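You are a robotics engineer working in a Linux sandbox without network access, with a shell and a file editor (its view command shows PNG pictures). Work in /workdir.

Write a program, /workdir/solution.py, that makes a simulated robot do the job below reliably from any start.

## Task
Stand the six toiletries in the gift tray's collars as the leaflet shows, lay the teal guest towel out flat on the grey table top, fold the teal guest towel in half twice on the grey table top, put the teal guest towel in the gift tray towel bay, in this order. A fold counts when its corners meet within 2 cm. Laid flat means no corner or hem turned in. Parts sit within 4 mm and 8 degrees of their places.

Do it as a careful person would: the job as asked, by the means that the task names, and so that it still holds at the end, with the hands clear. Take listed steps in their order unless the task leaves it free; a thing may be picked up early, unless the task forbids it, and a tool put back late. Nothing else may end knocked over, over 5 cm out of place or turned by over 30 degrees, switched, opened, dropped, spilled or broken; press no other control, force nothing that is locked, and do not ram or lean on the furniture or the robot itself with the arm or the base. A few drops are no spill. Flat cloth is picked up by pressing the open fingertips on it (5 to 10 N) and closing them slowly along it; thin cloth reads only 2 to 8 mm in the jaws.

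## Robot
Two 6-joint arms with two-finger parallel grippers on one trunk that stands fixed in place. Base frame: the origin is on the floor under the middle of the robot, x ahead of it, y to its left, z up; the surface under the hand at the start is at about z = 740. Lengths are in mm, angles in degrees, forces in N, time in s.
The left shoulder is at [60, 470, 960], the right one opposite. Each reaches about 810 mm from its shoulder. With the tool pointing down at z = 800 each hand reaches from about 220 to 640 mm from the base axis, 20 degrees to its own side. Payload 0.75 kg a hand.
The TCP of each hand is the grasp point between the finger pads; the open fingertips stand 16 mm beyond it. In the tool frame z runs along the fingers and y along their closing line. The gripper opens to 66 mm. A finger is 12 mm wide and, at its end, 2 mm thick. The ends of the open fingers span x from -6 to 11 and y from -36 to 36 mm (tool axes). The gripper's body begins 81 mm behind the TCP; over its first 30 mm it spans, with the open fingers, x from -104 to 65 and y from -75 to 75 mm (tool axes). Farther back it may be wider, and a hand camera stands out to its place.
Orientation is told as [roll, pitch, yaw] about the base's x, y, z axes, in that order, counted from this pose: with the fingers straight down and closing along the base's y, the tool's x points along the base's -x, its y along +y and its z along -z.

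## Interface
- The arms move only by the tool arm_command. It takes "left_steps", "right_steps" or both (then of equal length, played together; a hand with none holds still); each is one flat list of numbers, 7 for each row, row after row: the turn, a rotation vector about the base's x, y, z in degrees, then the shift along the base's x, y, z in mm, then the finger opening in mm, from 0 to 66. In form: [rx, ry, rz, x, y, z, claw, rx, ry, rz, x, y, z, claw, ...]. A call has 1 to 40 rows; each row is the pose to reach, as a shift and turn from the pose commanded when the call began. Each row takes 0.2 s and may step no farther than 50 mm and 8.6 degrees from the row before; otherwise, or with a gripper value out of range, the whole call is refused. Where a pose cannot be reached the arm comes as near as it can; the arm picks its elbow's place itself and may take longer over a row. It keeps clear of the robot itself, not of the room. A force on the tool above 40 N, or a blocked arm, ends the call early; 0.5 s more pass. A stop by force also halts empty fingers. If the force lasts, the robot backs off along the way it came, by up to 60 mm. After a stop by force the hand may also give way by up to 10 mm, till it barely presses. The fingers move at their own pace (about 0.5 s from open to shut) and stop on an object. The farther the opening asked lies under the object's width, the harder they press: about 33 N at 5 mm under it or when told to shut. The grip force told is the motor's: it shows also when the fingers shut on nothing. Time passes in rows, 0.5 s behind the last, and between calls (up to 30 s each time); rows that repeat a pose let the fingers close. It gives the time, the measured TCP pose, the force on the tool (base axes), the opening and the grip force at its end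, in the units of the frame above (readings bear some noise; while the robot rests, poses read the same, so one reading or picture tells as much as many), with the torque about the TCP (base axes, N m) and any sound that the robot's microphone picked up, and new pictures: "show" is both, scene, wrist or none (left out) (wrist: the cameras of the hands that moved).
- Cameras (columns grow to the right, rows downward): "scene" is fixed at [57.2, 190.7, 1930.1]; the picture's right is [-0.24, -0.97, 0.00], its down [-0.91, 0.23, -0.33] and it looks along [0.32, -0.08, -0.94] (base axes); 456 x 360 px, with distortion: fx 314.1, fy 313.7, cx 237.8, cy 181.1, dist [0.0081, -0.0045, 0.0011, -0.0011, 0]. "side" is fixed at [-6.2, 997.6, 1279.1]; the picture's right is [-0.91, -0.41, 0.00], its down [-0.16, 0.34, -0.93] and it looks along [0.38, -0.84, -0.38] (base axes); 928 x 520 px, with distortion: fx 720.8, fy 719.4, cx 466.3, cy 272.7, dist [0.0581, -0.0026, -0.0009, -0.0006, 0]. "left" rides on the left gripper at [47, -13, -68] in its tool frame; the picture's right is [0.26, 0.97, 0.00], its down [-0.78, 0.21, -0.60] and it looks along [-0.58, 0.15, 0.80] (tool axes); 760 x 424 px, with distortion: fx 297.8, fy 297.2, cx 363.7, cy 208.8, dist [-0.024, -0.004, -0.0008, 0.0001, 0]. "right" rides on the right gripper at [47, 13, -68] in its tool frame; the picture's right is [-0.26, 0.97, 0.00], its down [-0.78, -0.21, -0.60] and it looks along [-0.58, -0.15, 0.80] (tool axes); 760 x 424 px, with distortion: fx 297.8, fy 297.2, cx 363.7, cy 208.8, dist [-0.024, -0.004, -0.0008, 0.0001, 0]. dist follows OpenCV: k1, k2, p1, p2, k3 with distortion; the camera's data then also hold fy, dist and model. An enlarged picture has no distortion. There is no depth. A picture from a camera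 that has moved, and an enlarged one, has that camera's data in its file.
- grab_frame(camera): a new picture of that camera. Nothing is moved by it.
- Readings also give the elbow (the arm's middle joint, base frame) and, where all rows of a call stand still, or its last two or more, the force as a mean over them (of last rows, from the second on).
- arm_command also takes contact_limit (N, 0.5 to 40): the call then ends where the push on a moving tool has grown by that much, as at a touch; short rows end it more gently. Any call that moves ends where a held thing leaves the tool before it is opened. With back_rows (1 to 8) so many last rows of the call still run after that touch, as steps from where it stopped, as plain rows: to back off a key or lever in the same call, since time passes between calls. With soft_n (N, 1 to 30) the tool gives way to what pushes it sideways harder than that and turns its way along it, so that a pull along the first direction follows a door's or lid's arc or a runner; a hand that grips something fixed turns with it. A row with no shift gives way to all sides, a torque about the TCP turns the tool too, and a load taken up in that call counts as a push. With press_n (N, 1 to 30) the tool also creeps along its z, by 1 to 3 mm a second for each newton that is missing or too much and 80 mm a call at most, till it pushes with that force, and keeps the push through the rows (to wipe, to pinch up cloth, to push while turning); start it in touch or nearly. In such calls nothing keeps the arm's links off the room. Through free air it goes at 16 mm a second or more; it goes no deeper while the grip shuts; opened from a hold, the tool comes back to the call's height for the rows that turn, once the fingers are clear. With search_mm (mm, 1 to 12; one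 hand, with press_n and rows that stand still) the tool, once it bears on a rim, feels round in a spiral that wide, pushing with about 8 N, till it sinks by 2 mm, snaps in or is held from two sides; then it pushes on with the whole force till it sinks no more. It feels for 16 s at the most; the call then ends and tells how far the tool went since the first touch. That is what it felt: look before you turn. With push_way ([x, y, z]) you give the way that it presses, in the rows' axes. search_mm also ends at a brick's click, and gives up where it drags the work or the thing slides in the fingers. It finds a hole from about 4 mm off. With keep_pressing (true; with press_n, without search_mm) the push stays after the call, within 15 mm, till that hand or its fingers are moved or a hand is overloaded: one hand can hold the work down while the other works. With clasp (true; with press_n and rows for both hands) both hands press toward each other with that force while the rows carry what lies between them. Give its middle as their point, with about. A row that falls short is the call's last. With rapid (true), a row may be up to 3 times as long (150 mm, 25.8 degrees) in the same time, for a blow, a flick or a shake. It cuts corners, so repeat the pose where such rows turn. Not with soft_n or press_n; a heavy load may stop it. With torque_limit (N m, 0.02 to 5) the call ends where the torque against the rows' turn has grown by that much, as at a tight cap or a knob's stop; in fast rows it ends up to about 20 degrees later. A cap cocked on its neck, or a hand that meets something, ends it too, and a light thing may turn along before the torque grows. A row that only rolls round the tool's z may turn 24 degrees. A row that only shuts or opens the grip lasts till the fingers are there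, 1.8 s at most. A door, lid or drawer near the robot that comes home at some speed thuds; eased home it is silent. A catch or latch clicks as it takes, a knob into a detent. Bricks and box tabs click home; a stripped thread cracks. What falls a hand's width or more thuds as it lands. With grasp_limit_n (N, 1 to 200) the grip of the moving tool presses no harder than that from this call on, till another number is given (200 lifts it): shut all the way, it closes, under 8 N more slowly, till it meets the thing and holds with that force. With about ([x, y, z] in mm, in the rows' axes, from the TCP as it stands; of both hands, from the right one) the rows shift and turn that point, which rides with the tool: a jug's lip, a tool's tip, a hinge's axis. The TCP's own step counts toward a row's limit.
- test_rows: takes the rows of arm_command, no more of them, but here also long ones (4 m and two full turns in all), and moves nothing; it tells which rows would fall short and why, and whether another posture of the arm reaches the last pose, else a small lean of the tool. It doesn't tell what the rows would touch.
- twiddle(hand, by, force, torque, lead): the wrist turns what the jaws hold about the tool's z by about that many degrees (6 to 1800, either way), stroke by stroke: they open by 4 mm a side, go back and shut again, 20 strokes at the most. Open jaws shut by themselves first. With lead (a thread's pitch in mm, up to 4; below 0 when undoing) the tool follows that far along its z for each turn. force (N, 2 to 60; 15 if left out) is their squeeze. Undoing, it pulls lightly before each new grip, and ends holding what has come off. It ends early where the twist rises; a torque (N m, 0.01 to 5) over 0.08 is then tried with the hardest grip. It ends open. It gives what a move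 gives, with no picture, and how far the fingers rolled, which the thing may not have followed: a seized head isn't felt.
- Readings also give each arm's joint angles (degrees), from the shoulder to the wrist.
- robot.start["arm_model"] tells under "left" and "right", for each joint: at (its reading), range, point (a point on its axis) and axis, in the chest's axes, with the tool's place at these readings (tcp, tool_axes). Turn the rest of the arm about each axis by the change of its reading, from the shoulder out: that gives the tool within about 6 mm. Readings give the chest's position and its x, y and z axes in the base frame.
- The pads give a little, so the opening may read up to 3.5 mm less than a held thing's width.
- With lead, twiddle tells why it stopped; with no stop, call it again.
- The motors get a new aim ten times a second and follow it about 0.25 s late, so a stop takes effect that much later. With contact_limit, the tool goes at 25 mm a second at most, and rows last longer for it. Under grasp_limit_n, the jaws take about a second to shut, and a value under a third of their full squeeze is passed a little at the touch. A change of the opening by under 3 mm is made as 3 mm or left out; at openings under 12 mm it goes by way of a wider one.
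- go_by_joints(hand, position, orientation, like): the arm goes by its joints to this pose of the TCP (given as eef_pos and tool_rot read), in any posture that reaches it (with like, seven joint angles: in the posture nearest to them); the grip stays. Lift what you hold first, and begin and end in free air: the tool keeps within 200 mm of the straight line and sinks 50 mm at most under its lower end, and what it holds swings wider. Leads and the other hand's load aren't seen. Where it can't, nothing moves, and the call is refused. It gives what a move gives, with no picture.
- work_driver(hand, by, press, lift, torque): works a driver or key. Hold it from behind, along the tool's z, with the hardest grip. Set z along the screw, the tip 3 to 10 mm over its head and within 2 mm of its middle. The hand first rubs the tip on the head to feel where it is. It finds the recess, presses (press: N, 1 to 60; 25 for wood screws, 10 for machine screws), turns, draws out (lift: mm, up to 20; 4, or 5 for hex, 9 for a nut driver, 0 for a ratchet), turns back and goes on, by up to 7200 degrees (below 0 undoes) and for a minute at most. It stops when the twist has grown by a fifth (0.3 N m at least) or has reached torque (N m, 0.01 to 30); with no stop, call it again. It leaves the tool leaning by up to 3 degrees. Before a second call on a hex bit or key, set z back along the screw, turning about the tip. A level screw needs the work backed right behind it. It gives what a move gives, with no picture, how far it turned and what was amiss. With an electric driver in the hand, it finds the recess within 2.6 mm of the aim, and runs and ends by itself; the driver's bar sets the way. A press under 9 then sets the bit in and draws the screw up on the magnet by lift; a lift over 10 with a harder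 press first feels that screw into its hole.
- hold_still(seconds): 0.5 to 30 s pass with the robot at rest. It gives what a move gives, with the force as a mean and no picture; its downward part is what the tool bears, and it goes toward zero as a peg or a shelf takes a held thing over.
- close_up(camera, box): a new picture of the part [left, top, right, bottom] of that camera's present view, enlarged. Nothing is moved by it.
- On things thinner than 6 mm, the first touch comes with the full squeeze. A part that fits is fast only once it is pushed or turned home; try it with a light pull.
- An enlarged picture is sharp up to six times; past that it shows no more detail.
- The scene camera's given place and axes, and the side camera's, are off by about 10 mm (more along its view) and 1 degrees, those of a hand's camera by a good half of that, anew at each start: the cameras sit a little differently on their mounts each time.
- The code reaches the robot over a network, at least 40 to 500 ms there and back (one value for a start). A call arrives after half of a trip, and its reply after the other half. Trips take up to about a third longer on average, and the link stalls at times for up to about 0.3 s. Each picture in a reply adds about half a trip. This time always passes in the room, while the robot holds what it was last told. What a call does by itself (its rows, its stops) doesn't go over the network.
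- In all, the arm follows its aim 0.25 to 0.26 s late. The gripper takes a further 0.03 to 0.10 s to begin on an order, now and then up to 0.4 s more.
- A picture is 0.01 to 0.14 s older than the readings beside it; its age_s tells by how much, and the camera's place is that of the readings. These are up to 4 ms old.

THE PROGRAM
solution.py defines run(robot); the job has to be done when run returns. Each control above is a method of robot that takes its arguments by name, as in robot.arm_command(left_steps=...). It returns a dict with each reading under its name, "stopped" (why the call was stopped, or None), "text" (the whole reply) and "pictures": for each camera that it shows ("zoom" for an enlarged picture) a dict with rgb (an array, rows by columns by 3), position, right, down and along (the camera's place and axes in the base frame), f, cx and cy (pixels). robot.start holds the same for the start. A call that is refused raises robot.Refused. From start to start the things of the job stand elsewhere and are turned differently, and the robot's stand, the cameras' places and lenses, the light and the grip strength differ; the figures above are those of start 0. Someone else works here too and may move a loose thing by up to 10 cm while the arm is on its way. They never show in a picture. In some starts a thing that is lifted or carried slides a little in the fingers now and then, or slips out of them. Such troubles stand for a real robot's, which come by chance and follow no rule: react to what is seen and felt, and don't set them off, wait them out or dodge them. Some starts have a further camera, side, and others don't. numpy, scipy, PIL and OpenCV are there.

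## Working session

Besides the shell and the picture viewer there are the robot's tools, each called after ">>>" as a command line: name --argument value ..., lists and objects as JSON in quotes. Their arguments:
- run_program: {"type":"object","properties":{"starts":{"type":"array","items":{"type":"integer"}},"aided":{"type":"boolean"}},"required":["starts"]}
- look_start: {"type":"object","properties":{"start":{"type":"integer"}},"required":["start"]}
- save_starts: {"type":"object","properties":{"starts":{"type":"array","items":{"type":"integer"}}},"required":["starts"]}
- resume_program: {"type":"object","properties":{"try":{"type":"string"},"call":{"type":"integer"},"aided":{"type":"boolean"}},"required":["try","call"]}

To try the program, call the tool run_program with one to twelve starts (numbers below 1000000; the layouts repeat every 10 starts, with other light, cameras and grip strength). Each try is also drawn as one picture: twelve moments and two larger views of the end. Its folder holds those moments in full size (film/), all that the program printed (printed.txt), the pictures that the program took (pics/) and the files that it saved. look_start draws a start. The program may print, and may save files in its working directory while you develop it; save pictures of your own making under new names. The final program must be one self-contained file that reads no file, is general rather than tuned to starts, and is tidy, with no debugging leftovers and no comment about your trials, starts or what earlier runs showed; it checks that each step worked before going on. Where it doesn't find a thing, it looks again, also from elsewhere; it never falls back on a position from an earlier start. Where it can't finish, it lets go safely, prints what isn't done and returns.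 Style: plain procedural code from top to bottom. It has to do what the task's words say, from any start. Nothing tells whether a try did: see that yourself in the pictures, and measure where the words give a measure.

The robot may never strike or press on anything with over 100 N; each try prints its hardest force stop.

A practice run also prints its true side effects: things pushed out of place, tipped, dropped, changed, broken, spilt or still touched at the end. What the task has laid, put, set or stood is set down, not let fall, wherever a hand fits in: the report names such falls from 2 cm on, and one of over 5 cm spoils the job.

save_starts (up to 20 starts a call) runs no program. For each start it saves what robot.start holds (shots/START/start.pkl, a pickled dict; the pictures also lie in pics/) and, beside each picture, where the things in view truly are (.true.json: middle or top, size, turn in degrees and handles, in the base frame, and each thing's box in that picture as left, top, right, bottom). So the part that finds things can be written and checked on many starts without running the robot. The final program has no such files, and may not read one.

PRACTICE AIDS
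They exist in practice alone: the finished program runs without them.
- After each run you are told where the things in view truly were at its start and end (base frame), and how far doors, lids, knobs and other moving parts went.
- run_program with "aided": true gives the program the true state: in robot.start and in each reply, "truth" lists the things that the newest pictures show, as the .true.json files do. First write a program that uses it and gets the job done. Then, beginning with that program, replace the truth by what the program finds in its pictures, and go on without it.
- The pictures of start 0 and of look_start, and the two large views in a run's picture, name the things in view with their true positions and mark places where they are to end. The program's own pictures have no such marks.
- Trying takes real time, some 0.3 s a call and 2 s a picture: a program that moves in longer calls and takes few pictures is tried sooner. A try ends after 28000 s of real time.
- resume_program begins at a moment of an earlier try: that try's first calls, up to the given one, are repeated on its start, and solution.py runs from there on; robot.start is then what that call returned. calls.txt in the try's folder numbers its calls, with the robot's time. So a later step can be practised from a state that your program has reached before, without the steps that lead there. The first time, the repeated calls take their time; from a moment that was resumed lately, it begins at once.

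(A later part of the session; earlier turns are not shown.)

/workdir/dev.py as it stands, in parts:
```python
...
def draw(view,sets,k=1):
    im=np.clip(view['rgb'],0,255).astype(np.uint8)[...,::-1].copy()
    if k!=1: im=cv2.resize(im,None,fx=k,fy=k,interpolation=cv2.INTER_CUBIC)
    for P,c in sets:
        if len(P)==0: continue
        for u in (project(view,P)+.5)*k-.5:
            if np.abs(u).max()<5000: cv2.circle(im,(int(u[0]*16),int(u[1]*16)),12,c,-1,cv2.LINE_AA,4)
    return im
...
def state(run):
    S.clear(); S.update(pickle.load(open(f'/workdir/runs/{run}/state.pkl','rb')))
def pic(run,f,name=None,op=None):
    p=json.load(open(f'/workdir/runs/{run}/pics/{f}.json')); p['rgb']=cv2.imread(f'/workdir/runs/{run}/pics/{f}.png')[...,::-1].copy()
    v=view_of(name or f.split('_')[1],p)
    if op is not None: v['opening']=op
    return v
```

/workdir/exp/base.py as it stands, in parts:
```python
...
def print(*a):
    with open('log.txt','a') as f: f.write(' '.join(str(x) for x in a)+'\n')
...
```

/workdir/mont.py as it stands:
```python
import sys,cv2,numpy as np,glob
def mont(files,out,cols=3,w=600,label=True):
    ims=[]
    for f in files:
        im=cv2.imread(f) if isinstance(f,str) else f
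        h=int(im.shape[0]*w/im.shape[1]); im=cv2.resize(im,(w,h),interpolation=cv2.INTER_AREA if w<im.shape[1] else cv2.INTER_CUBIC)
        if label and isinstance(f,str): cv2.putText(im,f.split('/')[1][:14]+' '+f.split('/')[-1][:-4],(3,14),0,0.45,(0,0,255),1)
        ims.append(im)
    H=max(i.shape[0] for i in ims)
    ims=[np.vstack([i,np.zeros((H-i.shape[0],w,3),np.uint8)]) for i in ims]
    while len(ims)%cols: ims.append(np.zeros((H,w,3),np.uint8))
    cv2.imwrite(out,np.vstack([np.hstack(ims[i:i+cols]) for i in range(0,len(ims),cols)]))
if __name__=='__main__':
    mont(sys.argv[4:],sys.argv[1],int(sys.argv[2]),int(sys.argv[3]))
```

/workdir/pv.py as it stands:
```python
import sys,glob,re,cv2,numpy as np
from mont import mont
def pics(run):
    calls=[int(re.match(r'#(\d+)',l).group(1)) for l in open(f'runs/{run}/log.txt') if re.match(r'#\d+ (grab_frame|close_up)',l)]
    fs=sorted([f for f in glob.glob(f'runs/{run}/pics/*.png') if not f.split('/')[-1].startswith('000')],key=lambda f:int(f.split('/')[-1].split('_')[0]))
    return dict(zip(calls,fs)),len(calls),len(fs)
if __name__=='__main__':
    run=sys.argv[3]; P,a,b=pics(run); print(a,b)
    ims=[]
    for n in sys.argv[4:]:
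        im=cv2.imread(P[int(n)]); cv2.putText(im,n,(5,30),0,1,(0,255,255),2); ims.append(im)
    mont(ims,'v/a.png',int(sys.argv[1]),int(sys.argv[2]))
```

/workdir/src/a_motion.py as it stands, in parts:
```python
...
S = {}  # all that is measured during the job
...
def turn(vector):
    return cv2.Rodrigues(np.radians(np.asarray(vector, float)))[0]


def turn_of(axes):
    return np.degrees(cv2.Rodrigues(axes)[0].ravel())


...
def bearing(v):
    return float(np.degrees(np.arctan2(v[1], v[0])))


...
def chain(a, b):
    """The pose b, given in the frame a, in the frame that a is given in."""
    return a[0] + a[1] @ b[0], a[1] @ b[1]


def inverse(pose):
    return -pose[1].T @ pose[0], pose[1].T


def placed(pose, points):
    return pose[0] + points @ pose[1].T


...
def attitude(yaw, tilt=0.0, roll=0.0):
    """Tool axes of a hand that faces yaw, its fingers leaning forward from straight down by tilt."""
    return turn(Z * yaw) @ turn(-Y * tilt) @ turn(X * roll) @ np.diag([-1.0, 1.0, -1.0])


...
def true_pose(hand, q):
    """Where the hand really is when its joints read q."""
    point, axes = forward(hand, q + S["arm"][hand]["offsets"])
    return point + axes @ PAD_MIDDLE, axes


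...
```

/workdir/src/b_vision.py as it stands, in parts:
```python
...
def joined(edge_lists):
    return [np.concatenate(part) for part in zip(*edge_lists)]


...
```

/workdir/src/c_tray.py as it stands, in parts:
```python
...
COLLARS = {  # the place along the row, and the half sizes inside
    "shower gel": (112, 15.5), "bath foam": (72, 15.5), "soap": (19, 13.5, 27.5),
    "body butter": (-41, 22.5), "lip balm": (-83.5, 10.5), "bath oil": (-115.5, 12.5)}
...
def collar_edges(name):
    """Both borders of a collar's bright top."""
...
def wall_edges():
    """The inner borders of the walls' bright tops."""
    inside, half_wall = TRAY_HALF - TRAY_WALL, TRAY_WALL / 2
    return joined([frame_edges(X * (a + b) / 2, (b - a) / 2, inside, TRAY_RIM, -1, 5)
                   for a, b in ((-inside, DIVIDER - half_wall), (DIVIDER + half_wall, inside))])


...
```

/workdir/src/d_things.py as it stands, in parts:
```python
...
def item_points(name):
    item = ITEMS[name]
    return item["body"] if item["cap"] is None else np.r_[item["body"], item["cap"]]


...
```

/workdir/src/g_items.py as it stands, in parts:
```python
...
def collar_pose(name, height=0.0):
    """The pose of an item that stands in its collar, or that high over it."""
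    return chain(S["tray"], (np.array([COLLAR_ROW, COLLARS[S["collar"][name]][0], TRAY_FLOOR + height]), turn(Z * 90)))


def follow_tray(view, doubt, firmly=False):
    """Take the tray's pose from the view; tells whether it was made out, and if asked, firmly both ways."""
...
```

View /workdir/v/a.png

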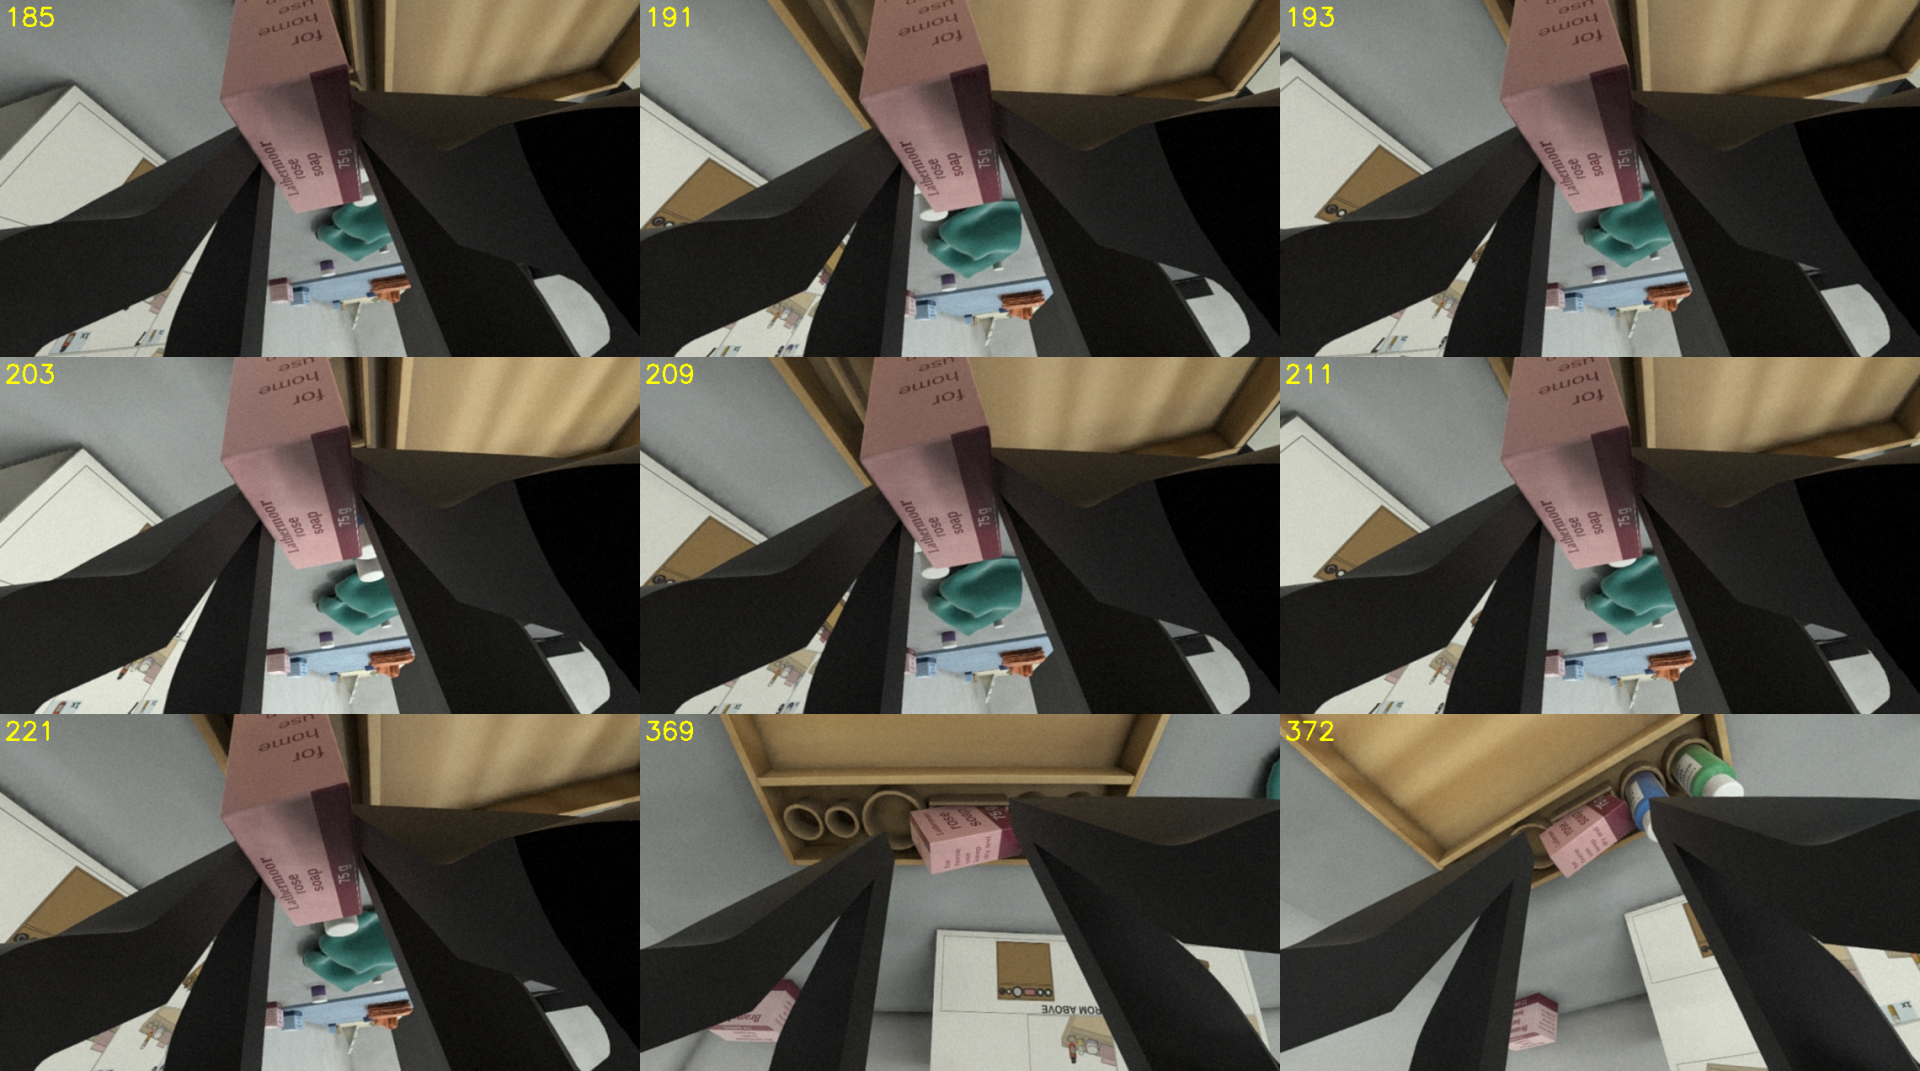

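```bash
cd /workdir && sed -n 41,62p runs/051_start2/log.txt | cut -c1-200; cat src/d_things.py; python3 pv.py 3 640 051_start2 153 160 162 165 176 180
```

```text
tray [ 367.4 -407.7  740. ] [ 363. -410.  755.  -90.    0.]
left [ 0.   0.1 -0.5  0.8  0.8 -2.2] [ 0.2 -0.3 -0.1]
right [-0.2 -0.3 -0.   1.7 -1.5 -0.3] [-0.3 -0.4  0. ]
#41 grab_frame scene look<take_stock<begin
#42 t=53 real=77 move<travel<overview r n=9 [ 262.4 -149.4 1067.3] F=[-4.2 -7.3 -5.5] o=65.9 g=0.0    
#43 grab_frame right look<overview<take_stock<begin
#44 t=56 real=80 move<travel<park r n=9 [ 292.5 -486.8 1042.5] F=[1.5 1.2 4. ] o=65.9 g=0.1    
#45 t=58 real=82 move<travel<overview l n=9 [ 257.4  150.  1065.7] F=[-4.2  7.7 -4.7] o=65.9 g=0.0    
#46 grab_frame left look<overview<take_stock<begin
#47 t=61 real=85 move<travel<overview l n=8 [ 307.4  474.1 1071.8] F=[-5.4  0.4 -5.2] o=65.9 g=0.1    
#48 grab_frame left look<overview<take_stock<begin
leaflet (array([ 751.4, -198.4,  740. ]), -92.0) [ 743. -199.  873.  -93.    0.]
shower gel [461.  268.7 783. ] -7 True [459. 267. 783. -23.   0.]
bath foam [376.1 425.9 782.9] 1 True [ 376.  422.  783. -178.    0.]
soap [389.3 279.5 774.8] 28 True [388. 277. 775.  26.   0.]
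body butter [588.8 322.  760.6] 3 True [587. 319. 760.  -4.   0.]
lip balm [433.8  27.9 773.1] -6 True [432.  26. 773. 161.   0.]
bath oil [316.8 249.9 771.9] 7 True [316. 249. 772. -89.   0.]
===== shower gel
#49 t=66 real=94 move<travel<approach l n=9 [444.3 284.3 843.8] F=[-6.6  3.4  1.7] o=55.0 g=0.0    
#50 close_up left look<examine<approach<pick<pack
#51 t=68 real=96 move<settle<pick<pack l n=1 [448. 277. 844.] F=[-7.3  4.6  0.7] o=55.0 g=0.0    


# ---------------------------------------------------------------- the leaflet

DRAWINGS = np.array([[-151, 214], [-50, 208], [50, 208], [151, 210], [-155, 109], [-68, 108], [27, 108],
                     [-101, 40], [102, 42]])  # the middles of the trays drawn on the page


def on_page(spots):
    """Points of the leaflet, from how far right of its middle and how far up its page they lie."""
    spots = np.asarray(spots, float)
    return np.stack([0.451 * spots[..., 1], -spots[..., 0], 0.892 * spots[..., 1]], axis=-1)


def leaflet_points():
    page = on_page(block(np.linspace(-210, 210, 22), np.linspace(0, 297, 16), (0,)))
    prop = page[np.abs(page[:, 1]) > 200] * [-0.44, 1, 1] + 193 * X
    return placed(S["leaflet"], np.r_[page, prop]) if S["leaflet"] else np.empty((0, 3))


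def search_leaflet(views):
    """The pose of the leaflet's foot, found by the pattern of its drawings; None if no view shows it."""
    spots = block(np.arange(-195, 196, 15), np.arange(10, 280, 15), (0,))[:, :2]
    drawn = (np.linalg.norm((spots[:, None] - DRAWINGS) / [36, 26], axis=2) < 1).any(1)
    points, pattern = on_page(spots), np.where(drawn, 1 / drawn.sum(), -1.5 / (~drawn).sum())
    inks = [np.where(behind_fingers(view) | hull_mask(view, tray_points(8)), np.float32(0),
                     np.clip(tint(view["rgb"], WOOD + 5, 1.0) * 25 - 0.5, 0, 1)) for view in views]
    best, top = np.array([680.0, 0, 0]), 0.0
    for steps, counts, every in (((20, 20, 8), (12, 22, 5), 3), ((5, 5, 2), (5, 5, 4), 1)):
        trials = best + block(*(step * np.arange(-count, count + 1) for step, count in zip(steps, counts)))
        scores = np.zeros(len(trials))
        for yaw in np.unique(trials[:, 2]):
            these = trials[:, 2] == yaw
            world = (trials[these] * [1, 1, 0] + TABLE * Z)[:, None] + points[::every] @ turn(Z * yaw).T
            for view, ink in zip(views, inks):
                scores[these] += every * np.nan_to_num(sample(ink, project(view, world))) @ pattern[::every]
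        best, top = trials[scores.argmax()], scores.max()
    return level_pose(best) if top > 0.2 else None


# ---------------------------------------------------------------- the toiletries

def lathed(*profile):
    return np.concatenate([ring(radius, z, 36) for radius, z in profile])


BOTTLE = dict(size=(28, 28, 86), body=lathed((13.6, 0), (14.3, 1), (14.3, 63.7), (9.8, 69.5)), label=(18, 60),
              cap=lathed((9.8, 69.5), (9.8, 84), (7.8, 86)), pale=1, grip=44)
ITEMS = {  # in its own frame each stands on the origin; pale tells a white cap from a black one
    "shower gel": dict(BOTTLE, hue=132),
    "bath foam": dict(BOTTLE, hue=215),
    "soap": dict(size=(52, 24, 70), body=block((-26.2, 26.2), (-12.2, 12.2), (0, 70)), cap=None, hue=357, grip=42),
    "body butter": dict(size=(42, 42, 41), body=lathed((19.3, 0), (21.1, 1.8), (21.1, 28)), label=(0, 0),
                        cap=lathed((21.2, 28), (21.2, 40.4), (20.6, 41)), pale=1, hue=267, grip=29, faint=True),
    "lip balm": dict(size=(18, 18, 66), body=lathed((7.7, 0), (9.3, 1.7), (9.3, 44.2)), label=(0, 0),
                     cap=lathed((9.1, 44.2), (9.1, 65), (8.1, 66)), pale=1, hue=43, grip=44),
    "bath oil": dict(size=(22, 22, 64), body=lathed((9.5, 0), (11.3, 1.8), (11.3, 45.7), (8.4, 50.8)), label=(10, 43),
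                     cap=lathed((8.4, 50.8), (8.4, 63.5), (7.9, 64)), pale=-1, hue=16, grip=30)}


def item_points(name):
    item = ITEMS[name]
    return item["body"] if item["cap"] is None else np.r_[item["body"], item["cap"]]


def colour_of(view, name, narrow):
    return tint(view["rgb"], ITEMS[name]["hue"], narrow) * (1.8 if "faint" in ITEMS[name] else 1)


def middle_of(name, pose):
    return placed(pose, Z * ITEMS[name]["size"][2] / 2)


def inside(view, points, corners, margin):
    """Which points the picture shows more than margin mm inside the outline of the corners."""
    hull = cv2.convexHull(project(view, corners).astype(np.float32))
    depths = [cv2.pointPolygonTest(hull, (float(u), float(v)), True) for u, v in project(view, points)]
    return np.array(depths) > margin * scale_at(view, points)


def item_edges(view, name, colour, light, pose):
    """The edges of the coloured body, but for where a label may be, and those of the cap."""
    item = ITEMS[name]
    body = silhouette(view, pose, item["body"], 1.5)
    tinted = np.minimum(colour, 0.06) + 0.2 * colour
    if item["cap"] is None:
        return [(tinted, 0.018, *body)]
    cap = silhouette(view, pose, item["cap"], 1.5)
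    bare = ~inside(view, placed(pose, body[0]), placed(pose, item["cap"]), -0.7)
    bare &= (body[0][:, 2] <= item["label"][0]) | (body[0][:, 2] >= item["label"][1])
    framed = inside(view, placed(pose, cap[0]), placed(pose, item["body"]), 0.8)
    free = ~inside(view, placed(pose, cap[0]), placed(pose, item["body"]), -1.0)
    return [(tinted, 0.018, *(part[bare] for part in body)), (-colour, 0.03, *(part[framed] for part in cap)),
            (item["pale"] * light, 0.08, *(part[free] for part in cap))]


def fit_item(view, name, guess, doubt, spread, hidden=False):
    """The item's pose as this view has it, and the share of its outline that bears that out."""
    blind = np.where(behind_fingers(view) | hidden, np.nan, 0).astype(np.float32)
    colour, light = colour_of(view, name, 2.0) + blind, brightness(view["rgb"]) + blind
    reaches = [r for r in (12, 8, 5, 3, 2, 1.5, 1) if r <= doubt]
    return fit_edges(view, guess, lambda pose: item_edges(view, name, colour, light, pose), reaches, spread)[:2]


def glimpses(view, name):
    """Patches of the item's colour and about its size on the table: (place, pixels), the likeliest first."""
    item = ITEMS[name]
    colour = colour_of(view, name, 2.5)
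    if item["hue"] < 60:
        colour[grown(hull_mask(view, tray_points(4)), 2) & (colour < 0.22)] = 0
    if S["leaflet"]:
        colour[hull_mask(view, placed(S["leaflet"], on_page(block((-220, 220), (-8, 305), (0,)))))] = 0
    mask = (colour > 0.04) & ~behind_fingers(view) & (view["rgb"].max(-1) > 40)
    scale = scale_at(view, on_level(view, view["size"] / 2, TABLE))
    count, labels = cv2.connectedComponents(grown(mask, min(25, 7 * scale)).astype(np.uint8))
    found = []
    for label in range(1, count):
        pixels = np.argwhere(mask & (labels == label))[:, ::-1]
        if len(pixels) < 8:
            continue
        middle, radius = cv2.minEnclosingCircle(pixels.astype(np.float32))
        place = on_level(view, middle, TABLE + item["body"][:, 2].max() / 2)
        scale = scale_at(view, place)
        mass = np.minimum(colour[pixels[:, 1], pixels[:, 0]], 0.15).sum() / scale**2
        away = min(length((place - S["arm"][hand]["shoulder"])[:2]) for hand in HANDS)
        ruled_out = any(other == name and length((place - spot)[:2]) < 25 for other, spot in S["ruled out"])
        if place[0] > 100 and away < 770 and mass > 4 and 2 * radius / scale < 1.35 * length(item["size"]):
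            found.append((mass * (0.1 if away > 700 or ruled_out else 1), at(place, TABLE), pixels))
    return [entry[1:] for entry in sorted(found, key=lambda entry: -entry[0])]


def resting_poses(name, place):
    """The ways in which the item can stand or lie with its middle over the place."""
    size = np.array(ITEMS[name]["size"], float)
    faces = [np.eye(3), turn(Y * 90)] + [turn(X * 90)] * (name == "soap") + [turn(X * 180)] * (name == "body butter")
    for face in faces:
        spins = range(0, 180, 20) if name == "soap" else range(0, 360, 24) if abs(face[2, 2]) < 0.5 else (0,)
        for yaw in spins:
            axes = turn(Z * yaw) @ face
            yield place + Z * (np.abs(face[2]) @ size / 2) - axes[:, 2] * size[2] / 2, axes


def recognise(view, name, place, pixels):
    """The pose that best explains a patch of the item's colour, and how well it does, from 0 to 1."""
    item = ITEMS[name]
    patch = np.zeros(view["size"][::-1], np.uint8)
    cv2.fillConvexPoly(patch, cv2.convexHull(pixels.astype(np.int32)), 1)
    open_view, middle = ~behind_fingers(view), np.argwhere(patch).mean(0)[::-1]
    trials = []
    for pose in resting_poses(name, place):
        height = placed(pose, item["body"].mean(0))[2]
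        for _ in range(2):
            shape = hull_mask(view, placed(pose, item["body"])) & open_view
            if shape.any():
                moves = on_level(view, [middle, np.argwhere(shape).mean(0)[::-1]], height)
                pose = pose[0] + moves[0] - moves[1], pose[1]
        shape = hull_mask(view, placed(pose, item["body"])) & open_view
        trials.append(((shape & (patch > 0)).sum() / (shape | (patch > 0)).sum() + 0.1 * standing(pose), pose))
    poses = [pose for _, pose in sorted(trials, key=lambda trial: -trial[0])]
    fits = [fit_item(view, name, pose, 12, [0.5, 0.5, 10, 8, 8, 0.5] if standing(pose) else [1, 1, 10, 8, 8, 3])
            for pose in [pose for pose in poses if standing(pose)][:2] + [pose for pose in poses if not standing(pose)][:3]]
    return max(fits, key=lambda fit: fit[1] + 0.1 * standing(fit[0]))


def band_down(view, pose):
    """The soap's pose with its foot at the end where the carton's sides have their dark band."""
    contrast = 0.0
    for normal, depth, across in ((X, 26, 8 * Y), (-X, 26, 8 * Y), (Y, 12, 22 * X), (-Y, 12, 22 * X)):
        spots = normal * depth + np.linspace(-across, across, 9) + np.array([4 * Z, 66 * Z])[:, None]
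        light = brightness(view["rgb"]) + np.where(behind_fingers(view), np.nan, 0).astype(np.float32)
        foot, head = sample(light, project(view, placed(pose, spots)))
        in_sight = unit(view["pose"][0] - middle_of("soap", pose)) @ pose[1] @ normal
        contrast += max(in_sight - 0.3, 0) * np.median(np.nan_to_num(head - foot))
    return chain(pose, (70 * Z, turn(X * 180))) if contrast < -0.08 else pose


def markings(view, scale):
    """The fine detail of a picture of that many pixels to the mm, whatever the light."""
    image = np.log(view["rgb"] + 15).astype(np.float32)
    detail = np.tanh(8 * (cv2.GaussianBlur(image, (0, 0), 0.5 * scale) - cv2.GaussianBlur(image, (0, 0), 1.2 * scale)))
    detail[grown(behind_fingers(view), 1.5 * scale)] = np.nan
    return detail


def face_of(view, name, pose):
    """The best marked points on the side of the item that the view shows, and how they look."""
    parts = [part for part in (ITEMS[name]["cap"], ITEMS[name]["body"]) if part is not None]
    scale, eye = float(scale_at(view, middle_of(name, pose))), placed(inverse(pose), view["pose"][0])
    masks = [hull_mask(view, placed(pose, part)) for part in parts]
    free, dice, points = ~grown(~np.any(masks, axis=0), 2.5 * scale), np.random.default_rng(0), []
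    for part, mask in zip(parts, masks):
        hull = ConvexHull(part)
        facets = part[hull.simplices]
        areas = np.linalg.norm(np.cross(facets[:, 1] - facets[:, 0], facets[:, 2] - facets[:, 0]), axis=1)
        drawn = dice.choice(len(facets), int(areas.sum() / 3), p=areas / areas.sum())
        spots = np.einsum("ij,ijk->ik", dice.dirichlet((1, 1, 1), len(drawn)), facets[drawn])
        u, v = np.clip(np.round(project(view, placed(pose, spots))).astype(int), 0, view["size"] - 1).T
        points.append(spots[(np.sum(unit(eye - spots) * hull.equations[drawn, :3], 1) > 0.1) & free[v, u]])
        free &= ~mask
    points = np.concatenate(points + [np.zeros((1, 3))])
    looks = np.nan_to_num(sample(markings(view, scale), project(view, placed(pose, points))[None])[0])
    best = np.argsort(-np.abs(looks).sum(1))[:500]
    return points[best], looks[best]


def track_face(view, name, guess, face, hand_at):
    """The pose of a held item that may have slid or turned between the pads, and how well its face matches."""
    points, looks = face
    image = markings(view, float(scale_at(view, middle_of(name, guess))))
    pivot, across = hand_at[0] - 6 * hand_at[1][:, 2], hand_at[1][:, 1]

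    def slid(angle, aside, up):
        axes = turn(across * angle)
        return pivot + axes @ (guess[0] - pivot) + aside * np.cross(across, Z) + up * Z, axes @ guess[1]

    best = np.zeros(3)
    for steps, counts in (((2, 1, 1), (10, 5, 24)), ((0.5, 0.25, 0.25), (5, 6, 6))):
        trials = best + block(*(step * np.arange(-count, count + 1) for step, count in zip(steps, counts)))
        now = np.nan_to_num(sample(image, project(view, np.array([placed(slid(*trial), points) for trial in trials]))))
        match = (now * looks).sum((1, 2)) / np.sqrt(np.square(now).sum((1, 2)) * np.square(looks).sum() + 1e-9)
        index = (match - np.minimum(np.linalg.norm(trials * [0.03, 0.04, 0.004], axis=1), 0.25)).argmax()
        best = trials[index]
    return slid(*best), match[index]


def standing(pose):
    return pose[1][2, 2] > 0.95


# ---------------------------------------------------------------- the towel, seen from above

TEAL = 172
MAP_LOW, MAP_HIGH = np.array([80.0, -700]), np.array([860.0, 640])


def towel_map(views, z, cell):
    """Which cells of the level z show the towel in all the views that see them."""
    layers = []
    for view in views:
        teal = tint(view["rgb"], TEAL, 2.0)
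        blind = behind_fingers(view) if view["name"] in HANDS else (view["rgb"].max(-1) < 75) & (teal < 0.03)
        layers.append(from_above(view, np.where(blind, np.nan, teal), MAP_LOW, MAP_HIGH, z, cell))
    cloth = np.nan_to_num(np.fmin.reduce(layers)) > 0.035
    count, labels, stats, _ = cv2.connectedComponentsWithStats(cloth.astype(np.uint8))
    return labels == 1 + stats[1:, cv2.CC_STAT_AREA].argmax() if count > 1 else cloth
263 263
```

View /workdir/v/a.png

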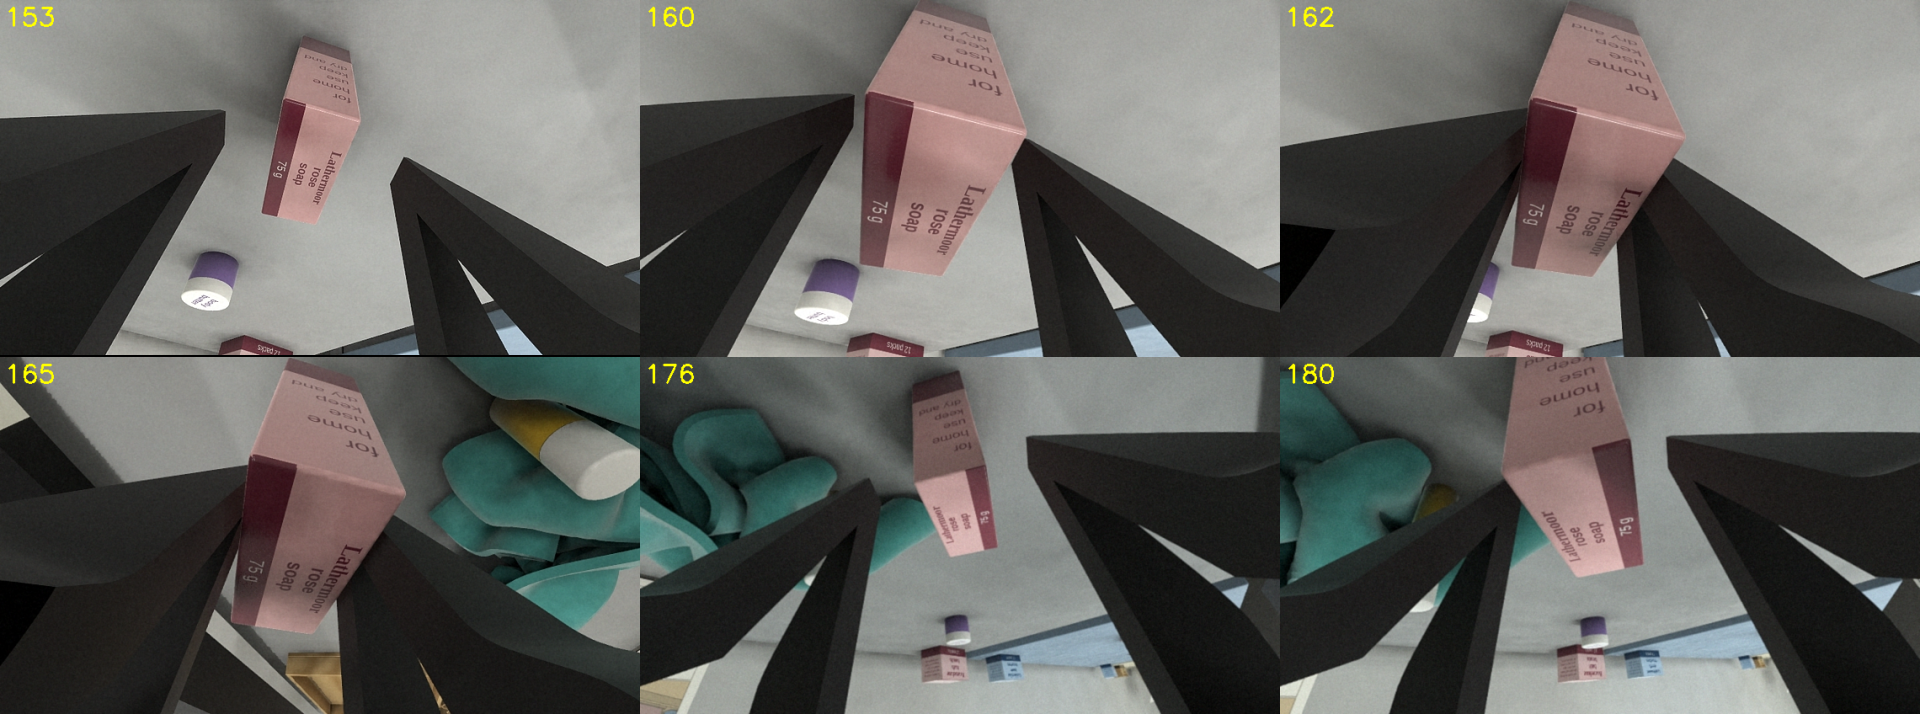

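```bash
cd /workdir && awk '/^#266 /,/^#347 /' runs/051_start2/log.txt | grep -v "settle\|grab_frame" | cut -c1-150; python3 pv.py 3 640 051_start2 370 373 376 380 454 457 328 330 338
```

```text
#266 t=328 real=447 move<lower_into_collar<insert r n=3 [ 466.2 -370.9  826.8] F=[-1.7 -1.4 -6.8] o=23.0 g=32.7    
#267 t=329 real=448 move<travel<carry r n=2 [ 487.6 -400.   842.5] F=[-9.1  1.3  0.8] o=23.0 g=33.3    
#269 t=330 real=451 move<travel<carry r n=2 [ 491.9 -444.6  842.5] F=[-9.1  2.3 -0.1] o=23.0 g=33.3    
#271 t=331 real=454 move<travel<carry r n=2 [ 463.8 -418.7  844.2] F=[ 9.8 -1.  -4.3] o=23.0 g=32.7    
#273 t=333 real=457 move<travel<carry r n=2 [ 436.9 -372.9  843.8] F=[ 9.6 -1.  -3.6] o=23.0 g=32.3    
#275 t=335 real=462 move<insert<pack r n=3 [ 466.8 -369.8  848.8] F=[-9.  -0.2  0.7] o=23.0 g=32.6    
#281 t=341 real=471 move<lower_into_collar<insert r n=2 [ 468.7 -371.   833. ] F=[ 2.1 -0.8  2.6] o=23.0 g=32.5    
#282 t=342 real=473 move<lower_into_collar<insert r n=3 [ 467.7 -370.7  822.3] F=[ 2.1 -0.5  3. ] o=23.0 g=33.0    
#283 t=343 real=474 move<lower_into_collar<insert r n=2 [ 466.3 -371.5  815.7] F=[-2.1 -0.7  2.5] o=23.0 g=32.9    
#284 t=344 real=476 move<lower_into_collar<insert r n=3 [ 468.  -370.9  813.2] F=[-4.6 -1.4 13.7] o=23.0 g=32.1    
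#285 t=347 real=479 set_claws<let_go<insert<pack r n=4 [ 468.5 -370.7  813.2] F=[0.9 0.3 0.1] o=40.2 g=0.1    
#286 t=348 real=480 move<let_go<insert r n=2 [ 470.  -387.5  829.6] F=[-0.8  0.2 -6. ] o=40.2 g=0.0    
#287 t=351 real=482 move<travel<check_collars r n=13 [ 417.  -376.6  880.7] F=[-0.2 -1.1 -5.6] o=40.2 g=0.1    
#289 close_up right look<check_collars<pack
#290 t=353 real=487 move<travel<check_collars r n=6 [ 409.9 -360.4  906.6] F=[ 1.1 -1.1 -5.7] o=40.2 g=0.1    
#292 close_up right look<check_collars<pack
#293 t=356 real=492 move<travel<check_collars r n=9 [ 428.8 -399.3  862. ] F=[-7.4 -0.1 -0.1] o=40.2 g=0.2    
#295 close_up right look<check_collars<pack
#296 t=358 real=495 move<travel<overview l n=1 [ 256.3  331.5 1066.3] F=[ 1.6 -2.6  3.4] o=40.2 g=0.1    
#298 t=361 real=499 move<travel<approach r n=10 [ 467.9 -390.1  834.3] F=[-9.2  1.4  2.2] o=51.1 g=0.1    
#301 t=362 real=503 move<travel<approach r n=1 [ 463.7 -420.7  824.2] F=[ 8.8  0.  -3.9] o=51.1 g=0.0    
#305 t=367 real=509 move<pick<pack r n=4 [ 467.3 -412.1  782.4] F=[ 1.6 -0.6  4.4] o=51.1 g=0.0    
#308 t=370 real=514 set_claws<pick<pack r n=7 [ 470.9 -409.3  783. ] F=[-5.9 -0.2  1.8] o=23.4 g=32.9    
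#310 t=371 real=516 move<pick<pack r n=2 [ 468.9 -406.8  815.2] F=[-1.2 -1.6 -6.2] o=23.4 g=33.0    
#311 t=373 real=519 move<travel<carry r n=7 [ 488.3 -415.4  840.2] F=[1.4 0.7 2.4] o=23.4 g=32.8    
#313 t=375 real=521 move<travel<carry r n=2 [ 490.9 -456.9  837.3] F=[-10.4   1.8   0.8] o=23.4 g=33.2    
#315 t=376 real=524 move<travel<carry r n=2 [ 462.5 -434.1  834.8] F=[10.1 -1.  -3.7] o=23.4 g=32.6    
#317 t=377 real=526 move<travel<carry r n=2 [ 433. -382.  840.] F=[ 9.6 -0.9 -4.6] o=23.4 g=32.0    
#319 t=380 real=532 move<insert<pack r n=4 [ 467.8 -380.9  822.1] F=[-10.3   0.1   2.4] o=23.4 g=32.6    
#321 t=383 real=537 move<travel<carry r n=2 [ 490.  -414.6  834.3] F=[-8.7  0.2  0.1] o=23.0 g=32.2    
#323 t=384 real=540 move<travel<carry r n=2 [ 493.6 -455.2  833.5] F=[-9.8  0.9  0.8] o=23.0 g=32.4    
#325 t=385 real=542 move<travel<carry r n=2 [ 464.  -431.5  834.3] F=[ 9.9 -1.8 -4.5] o=23.0 g=32.6    
#327 t=387 real=545 move<travel<carry r n=2 [ 440.4 -383.1  837.1] F=[ 8.9 -0.2 -4.8] o=23.0 g=32.5    
#329 t=390 real=549 move<travel<regain_tray r n=11 [ 261.  -431.4 1070.7] F=[-0.1 -1.9 -5.7] o=23.0 g=32.6    
#331 t=393 real=554 move<travel<regain_tray r n=9 [ 315.5 -234.1 1063.4] F=[-5.  -5.9 -6.1] o=23.0 g=32.2    
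#333 t=397 real=562 move<travel<regain_tray r n=15 [ 395.2 -533.9 1065.4] F=[-8.   2.3 -5.3] o=23.0 g=31.9    
#335 t=400 real=567 move<travel<regain_tray r n=10 [ 272.3 -499.3 1068.7] F=[ 6.3 -2.1  2.4] o=23.0 g=32.0    
#337 t=403 real=571 move<travel<regain_tray r n=7 [ 186.3 -396.6 1065.7] F=[3.9 1.6 1.5] o=23.0 g=31.7    
#339 t=407 real=577 move<travel<carry r n=13 [ 498.4 -409.9  829.3] F=[-8.9  0.3  1.1] o=23.0 g=32.2    
#341 t=408 real=580 move<travel<carry r n=2 [ 505.1 -454.7  834.2] F=[ 3.4 -0.5 -6.3] o=23.0 g=32.2    
#343 t=409 real=583 move<travel<carry r n=2 [ 474.  -429.   834.8] F=[10.  -1.5 -4.3] o=23.0 g=32.4    
#345 t=411 real=586 move<travel<carry r n=2 [ 448.  -381.3  837.7] F=[ 8.9 -0.4 -3.9] o=23.0 g=32.5    
#347 t=413 real=591 move<insert<pack r n=3 [ 478.  -380.5  820.4] F=[-9.4 -0.7  1.1] o=23.0 g=32.3    
263 263
```

View /workdir/v/a.png

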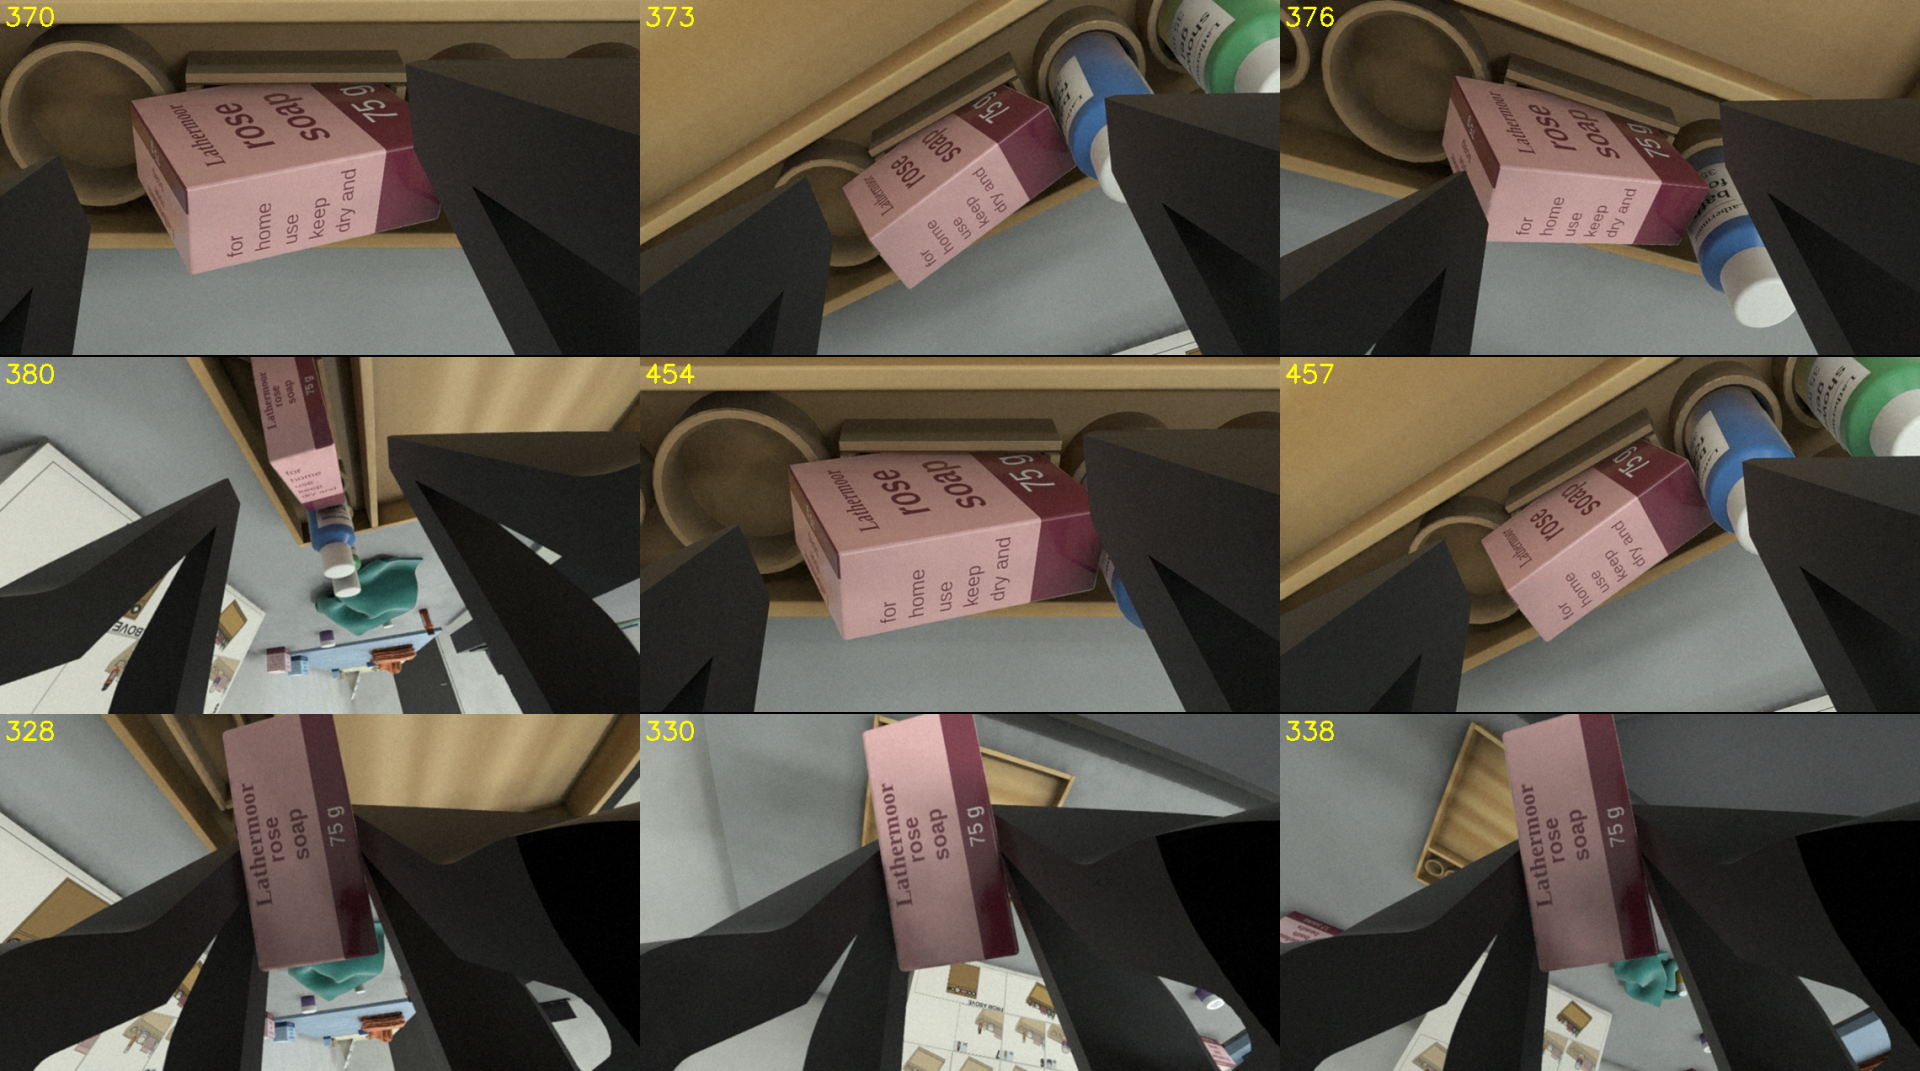

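```bash
cd /workdir && cat dev.py; cat runs/051_start2/pics/366_right.json | head -50; awk '/^#143 /,/^#151 /' runs/051_start2/log.txt | cut -c1-150
```

```text
import pickle,types,sys,glob,time
exec(''.join(open(f).read() for f in sorted(glob.glob('/workdir/src/[a-y]_*.py'))))
np.set_printoptions(suppress=True,linewidth=200,precision=2)
def tr(r,name):
    for t in r.get('truth') or []:
        if t['name']==name: return t
def boot(start):
    rb=types.SimpleNamespace(start=start); set_up_arms(rb); set_up_cameras(rb); return rb
def draw(view,sets,k=1):
    im=np.clip(view['rgb'],0,255).astype(np.uint8)[...,::-1].copy()
    if k!=1: im=cv2.resize(im,None,fx=k,fy=k,interpolation=cv2.INTER_CUBIC)
    for P,c in sets:
        if len(P)==0: continue
        for u in (project(view,P)+.5)*k-.5:
            if np.abs(u).max()<5000: cv2.circle(im,(int(u[0]*16),int(u[1]*16)),12,c,-1,cv2.LINE_AA,4)
    return im
from mont import mont
NAMES={'bath foam':'small bath foam bottle','soap':'rose soap carton','shower gel':'small shower gel bottle','bath oil':'bath oil vial','lip balm':'lip balm stick','body butter':'body butter jar','towel':'teal guest towel','tray':'gift tray','leaflet':'gift set leaflet'}
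def load(run):
    K,s=pickle.load(open(f'/workdir/runs/{run}/keep.pkl','rb')); S.clear(); S.update(s)
    for k in K:
        k['raw']=k['u8'].astype(np.float32); k['rgb']=k['raw']*S['camera'][k['name']]['balance'].astype(np.float32)
    return K
import json
def state(run):
    S.clear(); S.update(pickle.load(open(f'/workdir/runs/{run}/state.pkl','rb')))
def pic(run,f,name=None,op=None):
    p=json.load(open(f'/workdir/runs/{run}/pics/{f}.json')); p['rgb']=cv2.imread(f'/workdir/runs/{run}/pics/{f}.png')[...,::-1].copy()
    v=view_of(name or f.split('_')[1],p)
    if op is not None: v['opening']=op
    return v
{"position": [425.3, -456.4, 899.6], "right": [-0.973, 0.1998, 0.1157], "down": [0.2105, 0.5616, 0.8001], "along": [0.0949, 0.8028, -0.5885], "f": 297.8, "cx": 363.7, "cy": 208.8, "fy": 297.2, "dist": [-0.024, -0.004, -0.0008, 0.0001, 0], "model": "radial", "age_s": 0.029}#143 t=190 real=227 move<lower_into_collar<insert r n=4 [ 467.3 -332.7  822.4] F=[-0.3 -0.2  3.8] o=26.5 g=32.8    
#144 t=191 real=228 move<lower_into_collar<insert r n=2 [ 466.4 -333.8  814.6] F=[0.6 0.3 1.8] o=26.5 g=32.5    
#145 t=192 real=229 move<lower_into_collar<insert r n=2 [ 467.3 -333.4  806.9] F=[0.4 0.3 3.4] o=26.5 g=33.2    
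#146 t=194 real=231 set_claws<let_go<insert<pack r n=4 [ 466.8 -332.9  806.8] F=[-0.3 -0.9  2.2] o=43.3 g=0.1    
#147 t=195 real=231 move<let_go<insert r n=3 [ 470.5 -352.4  848.7] F=[-1.3  0.5 -5.4] o=43.3 g=0.1    
#148 t=199 real=234 move<travel<check_collars r n=13 [ 418.4 -340.7  882.3] F=[-1.8 -1.1 -3.9] o=43.3 g=0.1    
#149 grab_frame right look<check_collars<pack
#150 close_up right look<check_collars<pack
===== soap
#151 t=201 real=241 move<travel<park r n=6 [ 296.  -487.6 1043.7] F=[-0.4  0.7 -3.4] o=43.3 g=0.1    
```

```bash
cd /workdir && cat > t46.py <<'EOF'
exec(open('dev.py').read())
from pv import pics
run='051_start2'; state(run); P,_,_=pics(run)
S['tray']=(np.array([367.4,-407.7,740]),np.eye(3)); S['packed']=['shower gel','bath foam']
S['item']={n:collar_pose(n) for n in S['packed']}
def V(n,op): return pic(run,P[n].split('/')[-1][:-4],'right',op)
print(follow_tray(V(149,43.3),8),S['tray'][0],turn_of(S['tray'][1]))
ft=fit_tray; ims=[]
def fit_tray(view,g,d,h=False):
    r=ft(view,g,d,h); print('      ',d,g[0],'->',r[0][0],turn_of(r[0][1]),round(r[1],2),np.diag(np.linalg.inv(r[2]+np.diag([4]*3+[0.04]*3)))[3:6]); return r
for n,firm,d in ((185,1,8),(187,1,8),(189,1,8),(191,0,8),(193,0,3),(203,1,8),(205,1,8),(207,1,8),(209,0,8),(211,0,3)):
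    v=V(n,23.0)
    # the held soap
    S['item']['soap']=chain(true_pose('right',v['q']),inverse((np.array([0,0,42-6.]),attitude(-90+0,20))))
    here=true_pose('right',v['q']); S['item']['soap']=(here[0]-6*here[1][:,2]-48*Z,turn(Z*bearing(-here[1][:,0])))
    print(n,follow_tray(v,d,firm),S['tray'][0],turn_of(S['tray'][1]))
    tops=joined([wall_edges()]+[collar_edges(c) for c in COLLARS])[0]
    v2=dict(v,rgb=v['rgb']*1.5)
    if n<200 or n==211: ims.append(draw(v2,[(placed(S['tray'],tops),(0,0,255)),(placed(S['item']['soap'],item_points('soap')),(255,0,0))]))
mont(ims,'v/a.png',2,900)
EOF
python3 t46.py
```

```text
True [ 364.69 -408.    740.88] [0.03 0.25 0.74]
       0 [ 364.69 -408.    740.88] -> [ 363.97 -408.03  738.83] [-0.   0.2  0.6] 1.0 [ 0.12 25.    1.41]
185 False [ 364.69 -408.    740.88] [0.03 0.25 0.74]
       0 [ 364.69 -408.    740.88] -> [ 364.1  -406.3   739.04] [-0.01  0.17  0.74] 0.98 [0.16 0.76 1.24]
187 False [ 364.69 -408.    740.88] [0.03 0.25 0.74]
       0 [ 364.69 -408.    740.88] -> [ 364.82 -408.53  740.61] [0.02 0.19 0.6 ] 0.97 [0.04 2.76 1.11]
189 False [ 364.69 -408.    740.88] [0.03 0.25 0.74]
       0 [ 364.69 -408.    740.88] -> [ 365.06 -407.98  740.32] [0.16 0.49 0.71] 0.86 [ 0.13 24.99  0.39]
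       8 [ 364.69 -408.    740.88] -> [ 365.11 -407.99  740.25] [0.17 0.5  0.73] 0.88 [ 0.13 24.99  0.39]
       8 [ 364.61 -402.    740.88] -> [ 364.97 -401.99  740.33] [0.16 0.5  0.71] 0.85 [ 0.12 24.99  0.35]
       8 [ 364.76 -414.    740.87] -> [ 365.16 -413.97  740.3 ] [0.17 0.52 0.73] 0.85 [ 0.14 24.99  0.46]
       8 [ 364.5  -394.    740.88] -> [ 364.82 -393.96  740.45] [0.13 0.48 0.75] 0.88 [ 0.11 24.99  0.3 ]
       8 [ 364.87 -422.    740.87] -> [ 365.1  -419.94  740.41] [0.14 0.42 0.72] 0.82 [0.16 0.48 0.52]
191 True [ 365.06 -407.98  740.32] [0.16 0.49 0.71]
       0 [ 365.06 -407.98  740.32] -> [ 364.47 -408.    741.06] [0.13 0.4  0.71] 1.0 [ 0.08 25.    1.15]
193 True [ 364.47 -408.    741.06] [0.13 0.4  0.71]
       0 [ 364.47 -408.    741.06] -> [ 363.6  -407.97  738.84] [0.1  0.37 0.61] 1.0 [0.13 0.84 1.11]
203 False [ 364.47 -408.    741.06] [0.13 0.4  0.71]
       0 [ 364.47 -408.    741.06] -> [ 364.03 -406.04  738.84] [0.1  0.33 0.7 ] 1.0 [0.15 0.78 1.37]
205 False [ 364.47 -408.    741.06] [0.13 0.4  0.71]
       0 [ 364.47 -408.    741.06] -> [ 364.94 -408.89  741.19] [0.14 0.36 0.62] 1.0 [0.04 2.74 1.14]
207 False [ 364.47 -408.    741.06] [0.13 0.4  0.71]
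       0 [ 364.47 -408.    741.06] -> [ 365.2  -407.96  740.55] [0.17 0.54 0.75] 0.86 [ 0.13 24.99  0.41]
       8 [ 364.47 -408.    741.06] -> [ 365.2  -407.97  740.54] [0.18 0.54 0.74] 0.86 [ 0.13 24.99  0.42]
       8 [ 364.39 -402.    741.07] -> [ 365.18 -401.99  740.45] [0.19 0.55 0.75] 0.9 [ 0.12 24.99  0.36]
209 True [ 365.18 -401.99  740.45] [0.19 0.55 0.75]
       0 [ 365.18 -401.99  740.45] -> [ 364.52 -402.03  741.54] [0.17 0.44 0.7 ] 0.9 [ 0.07 25.    1.16]
211 True [ 364.52 -402.03  741.54] [0.17 0.44 0.7 ]
```

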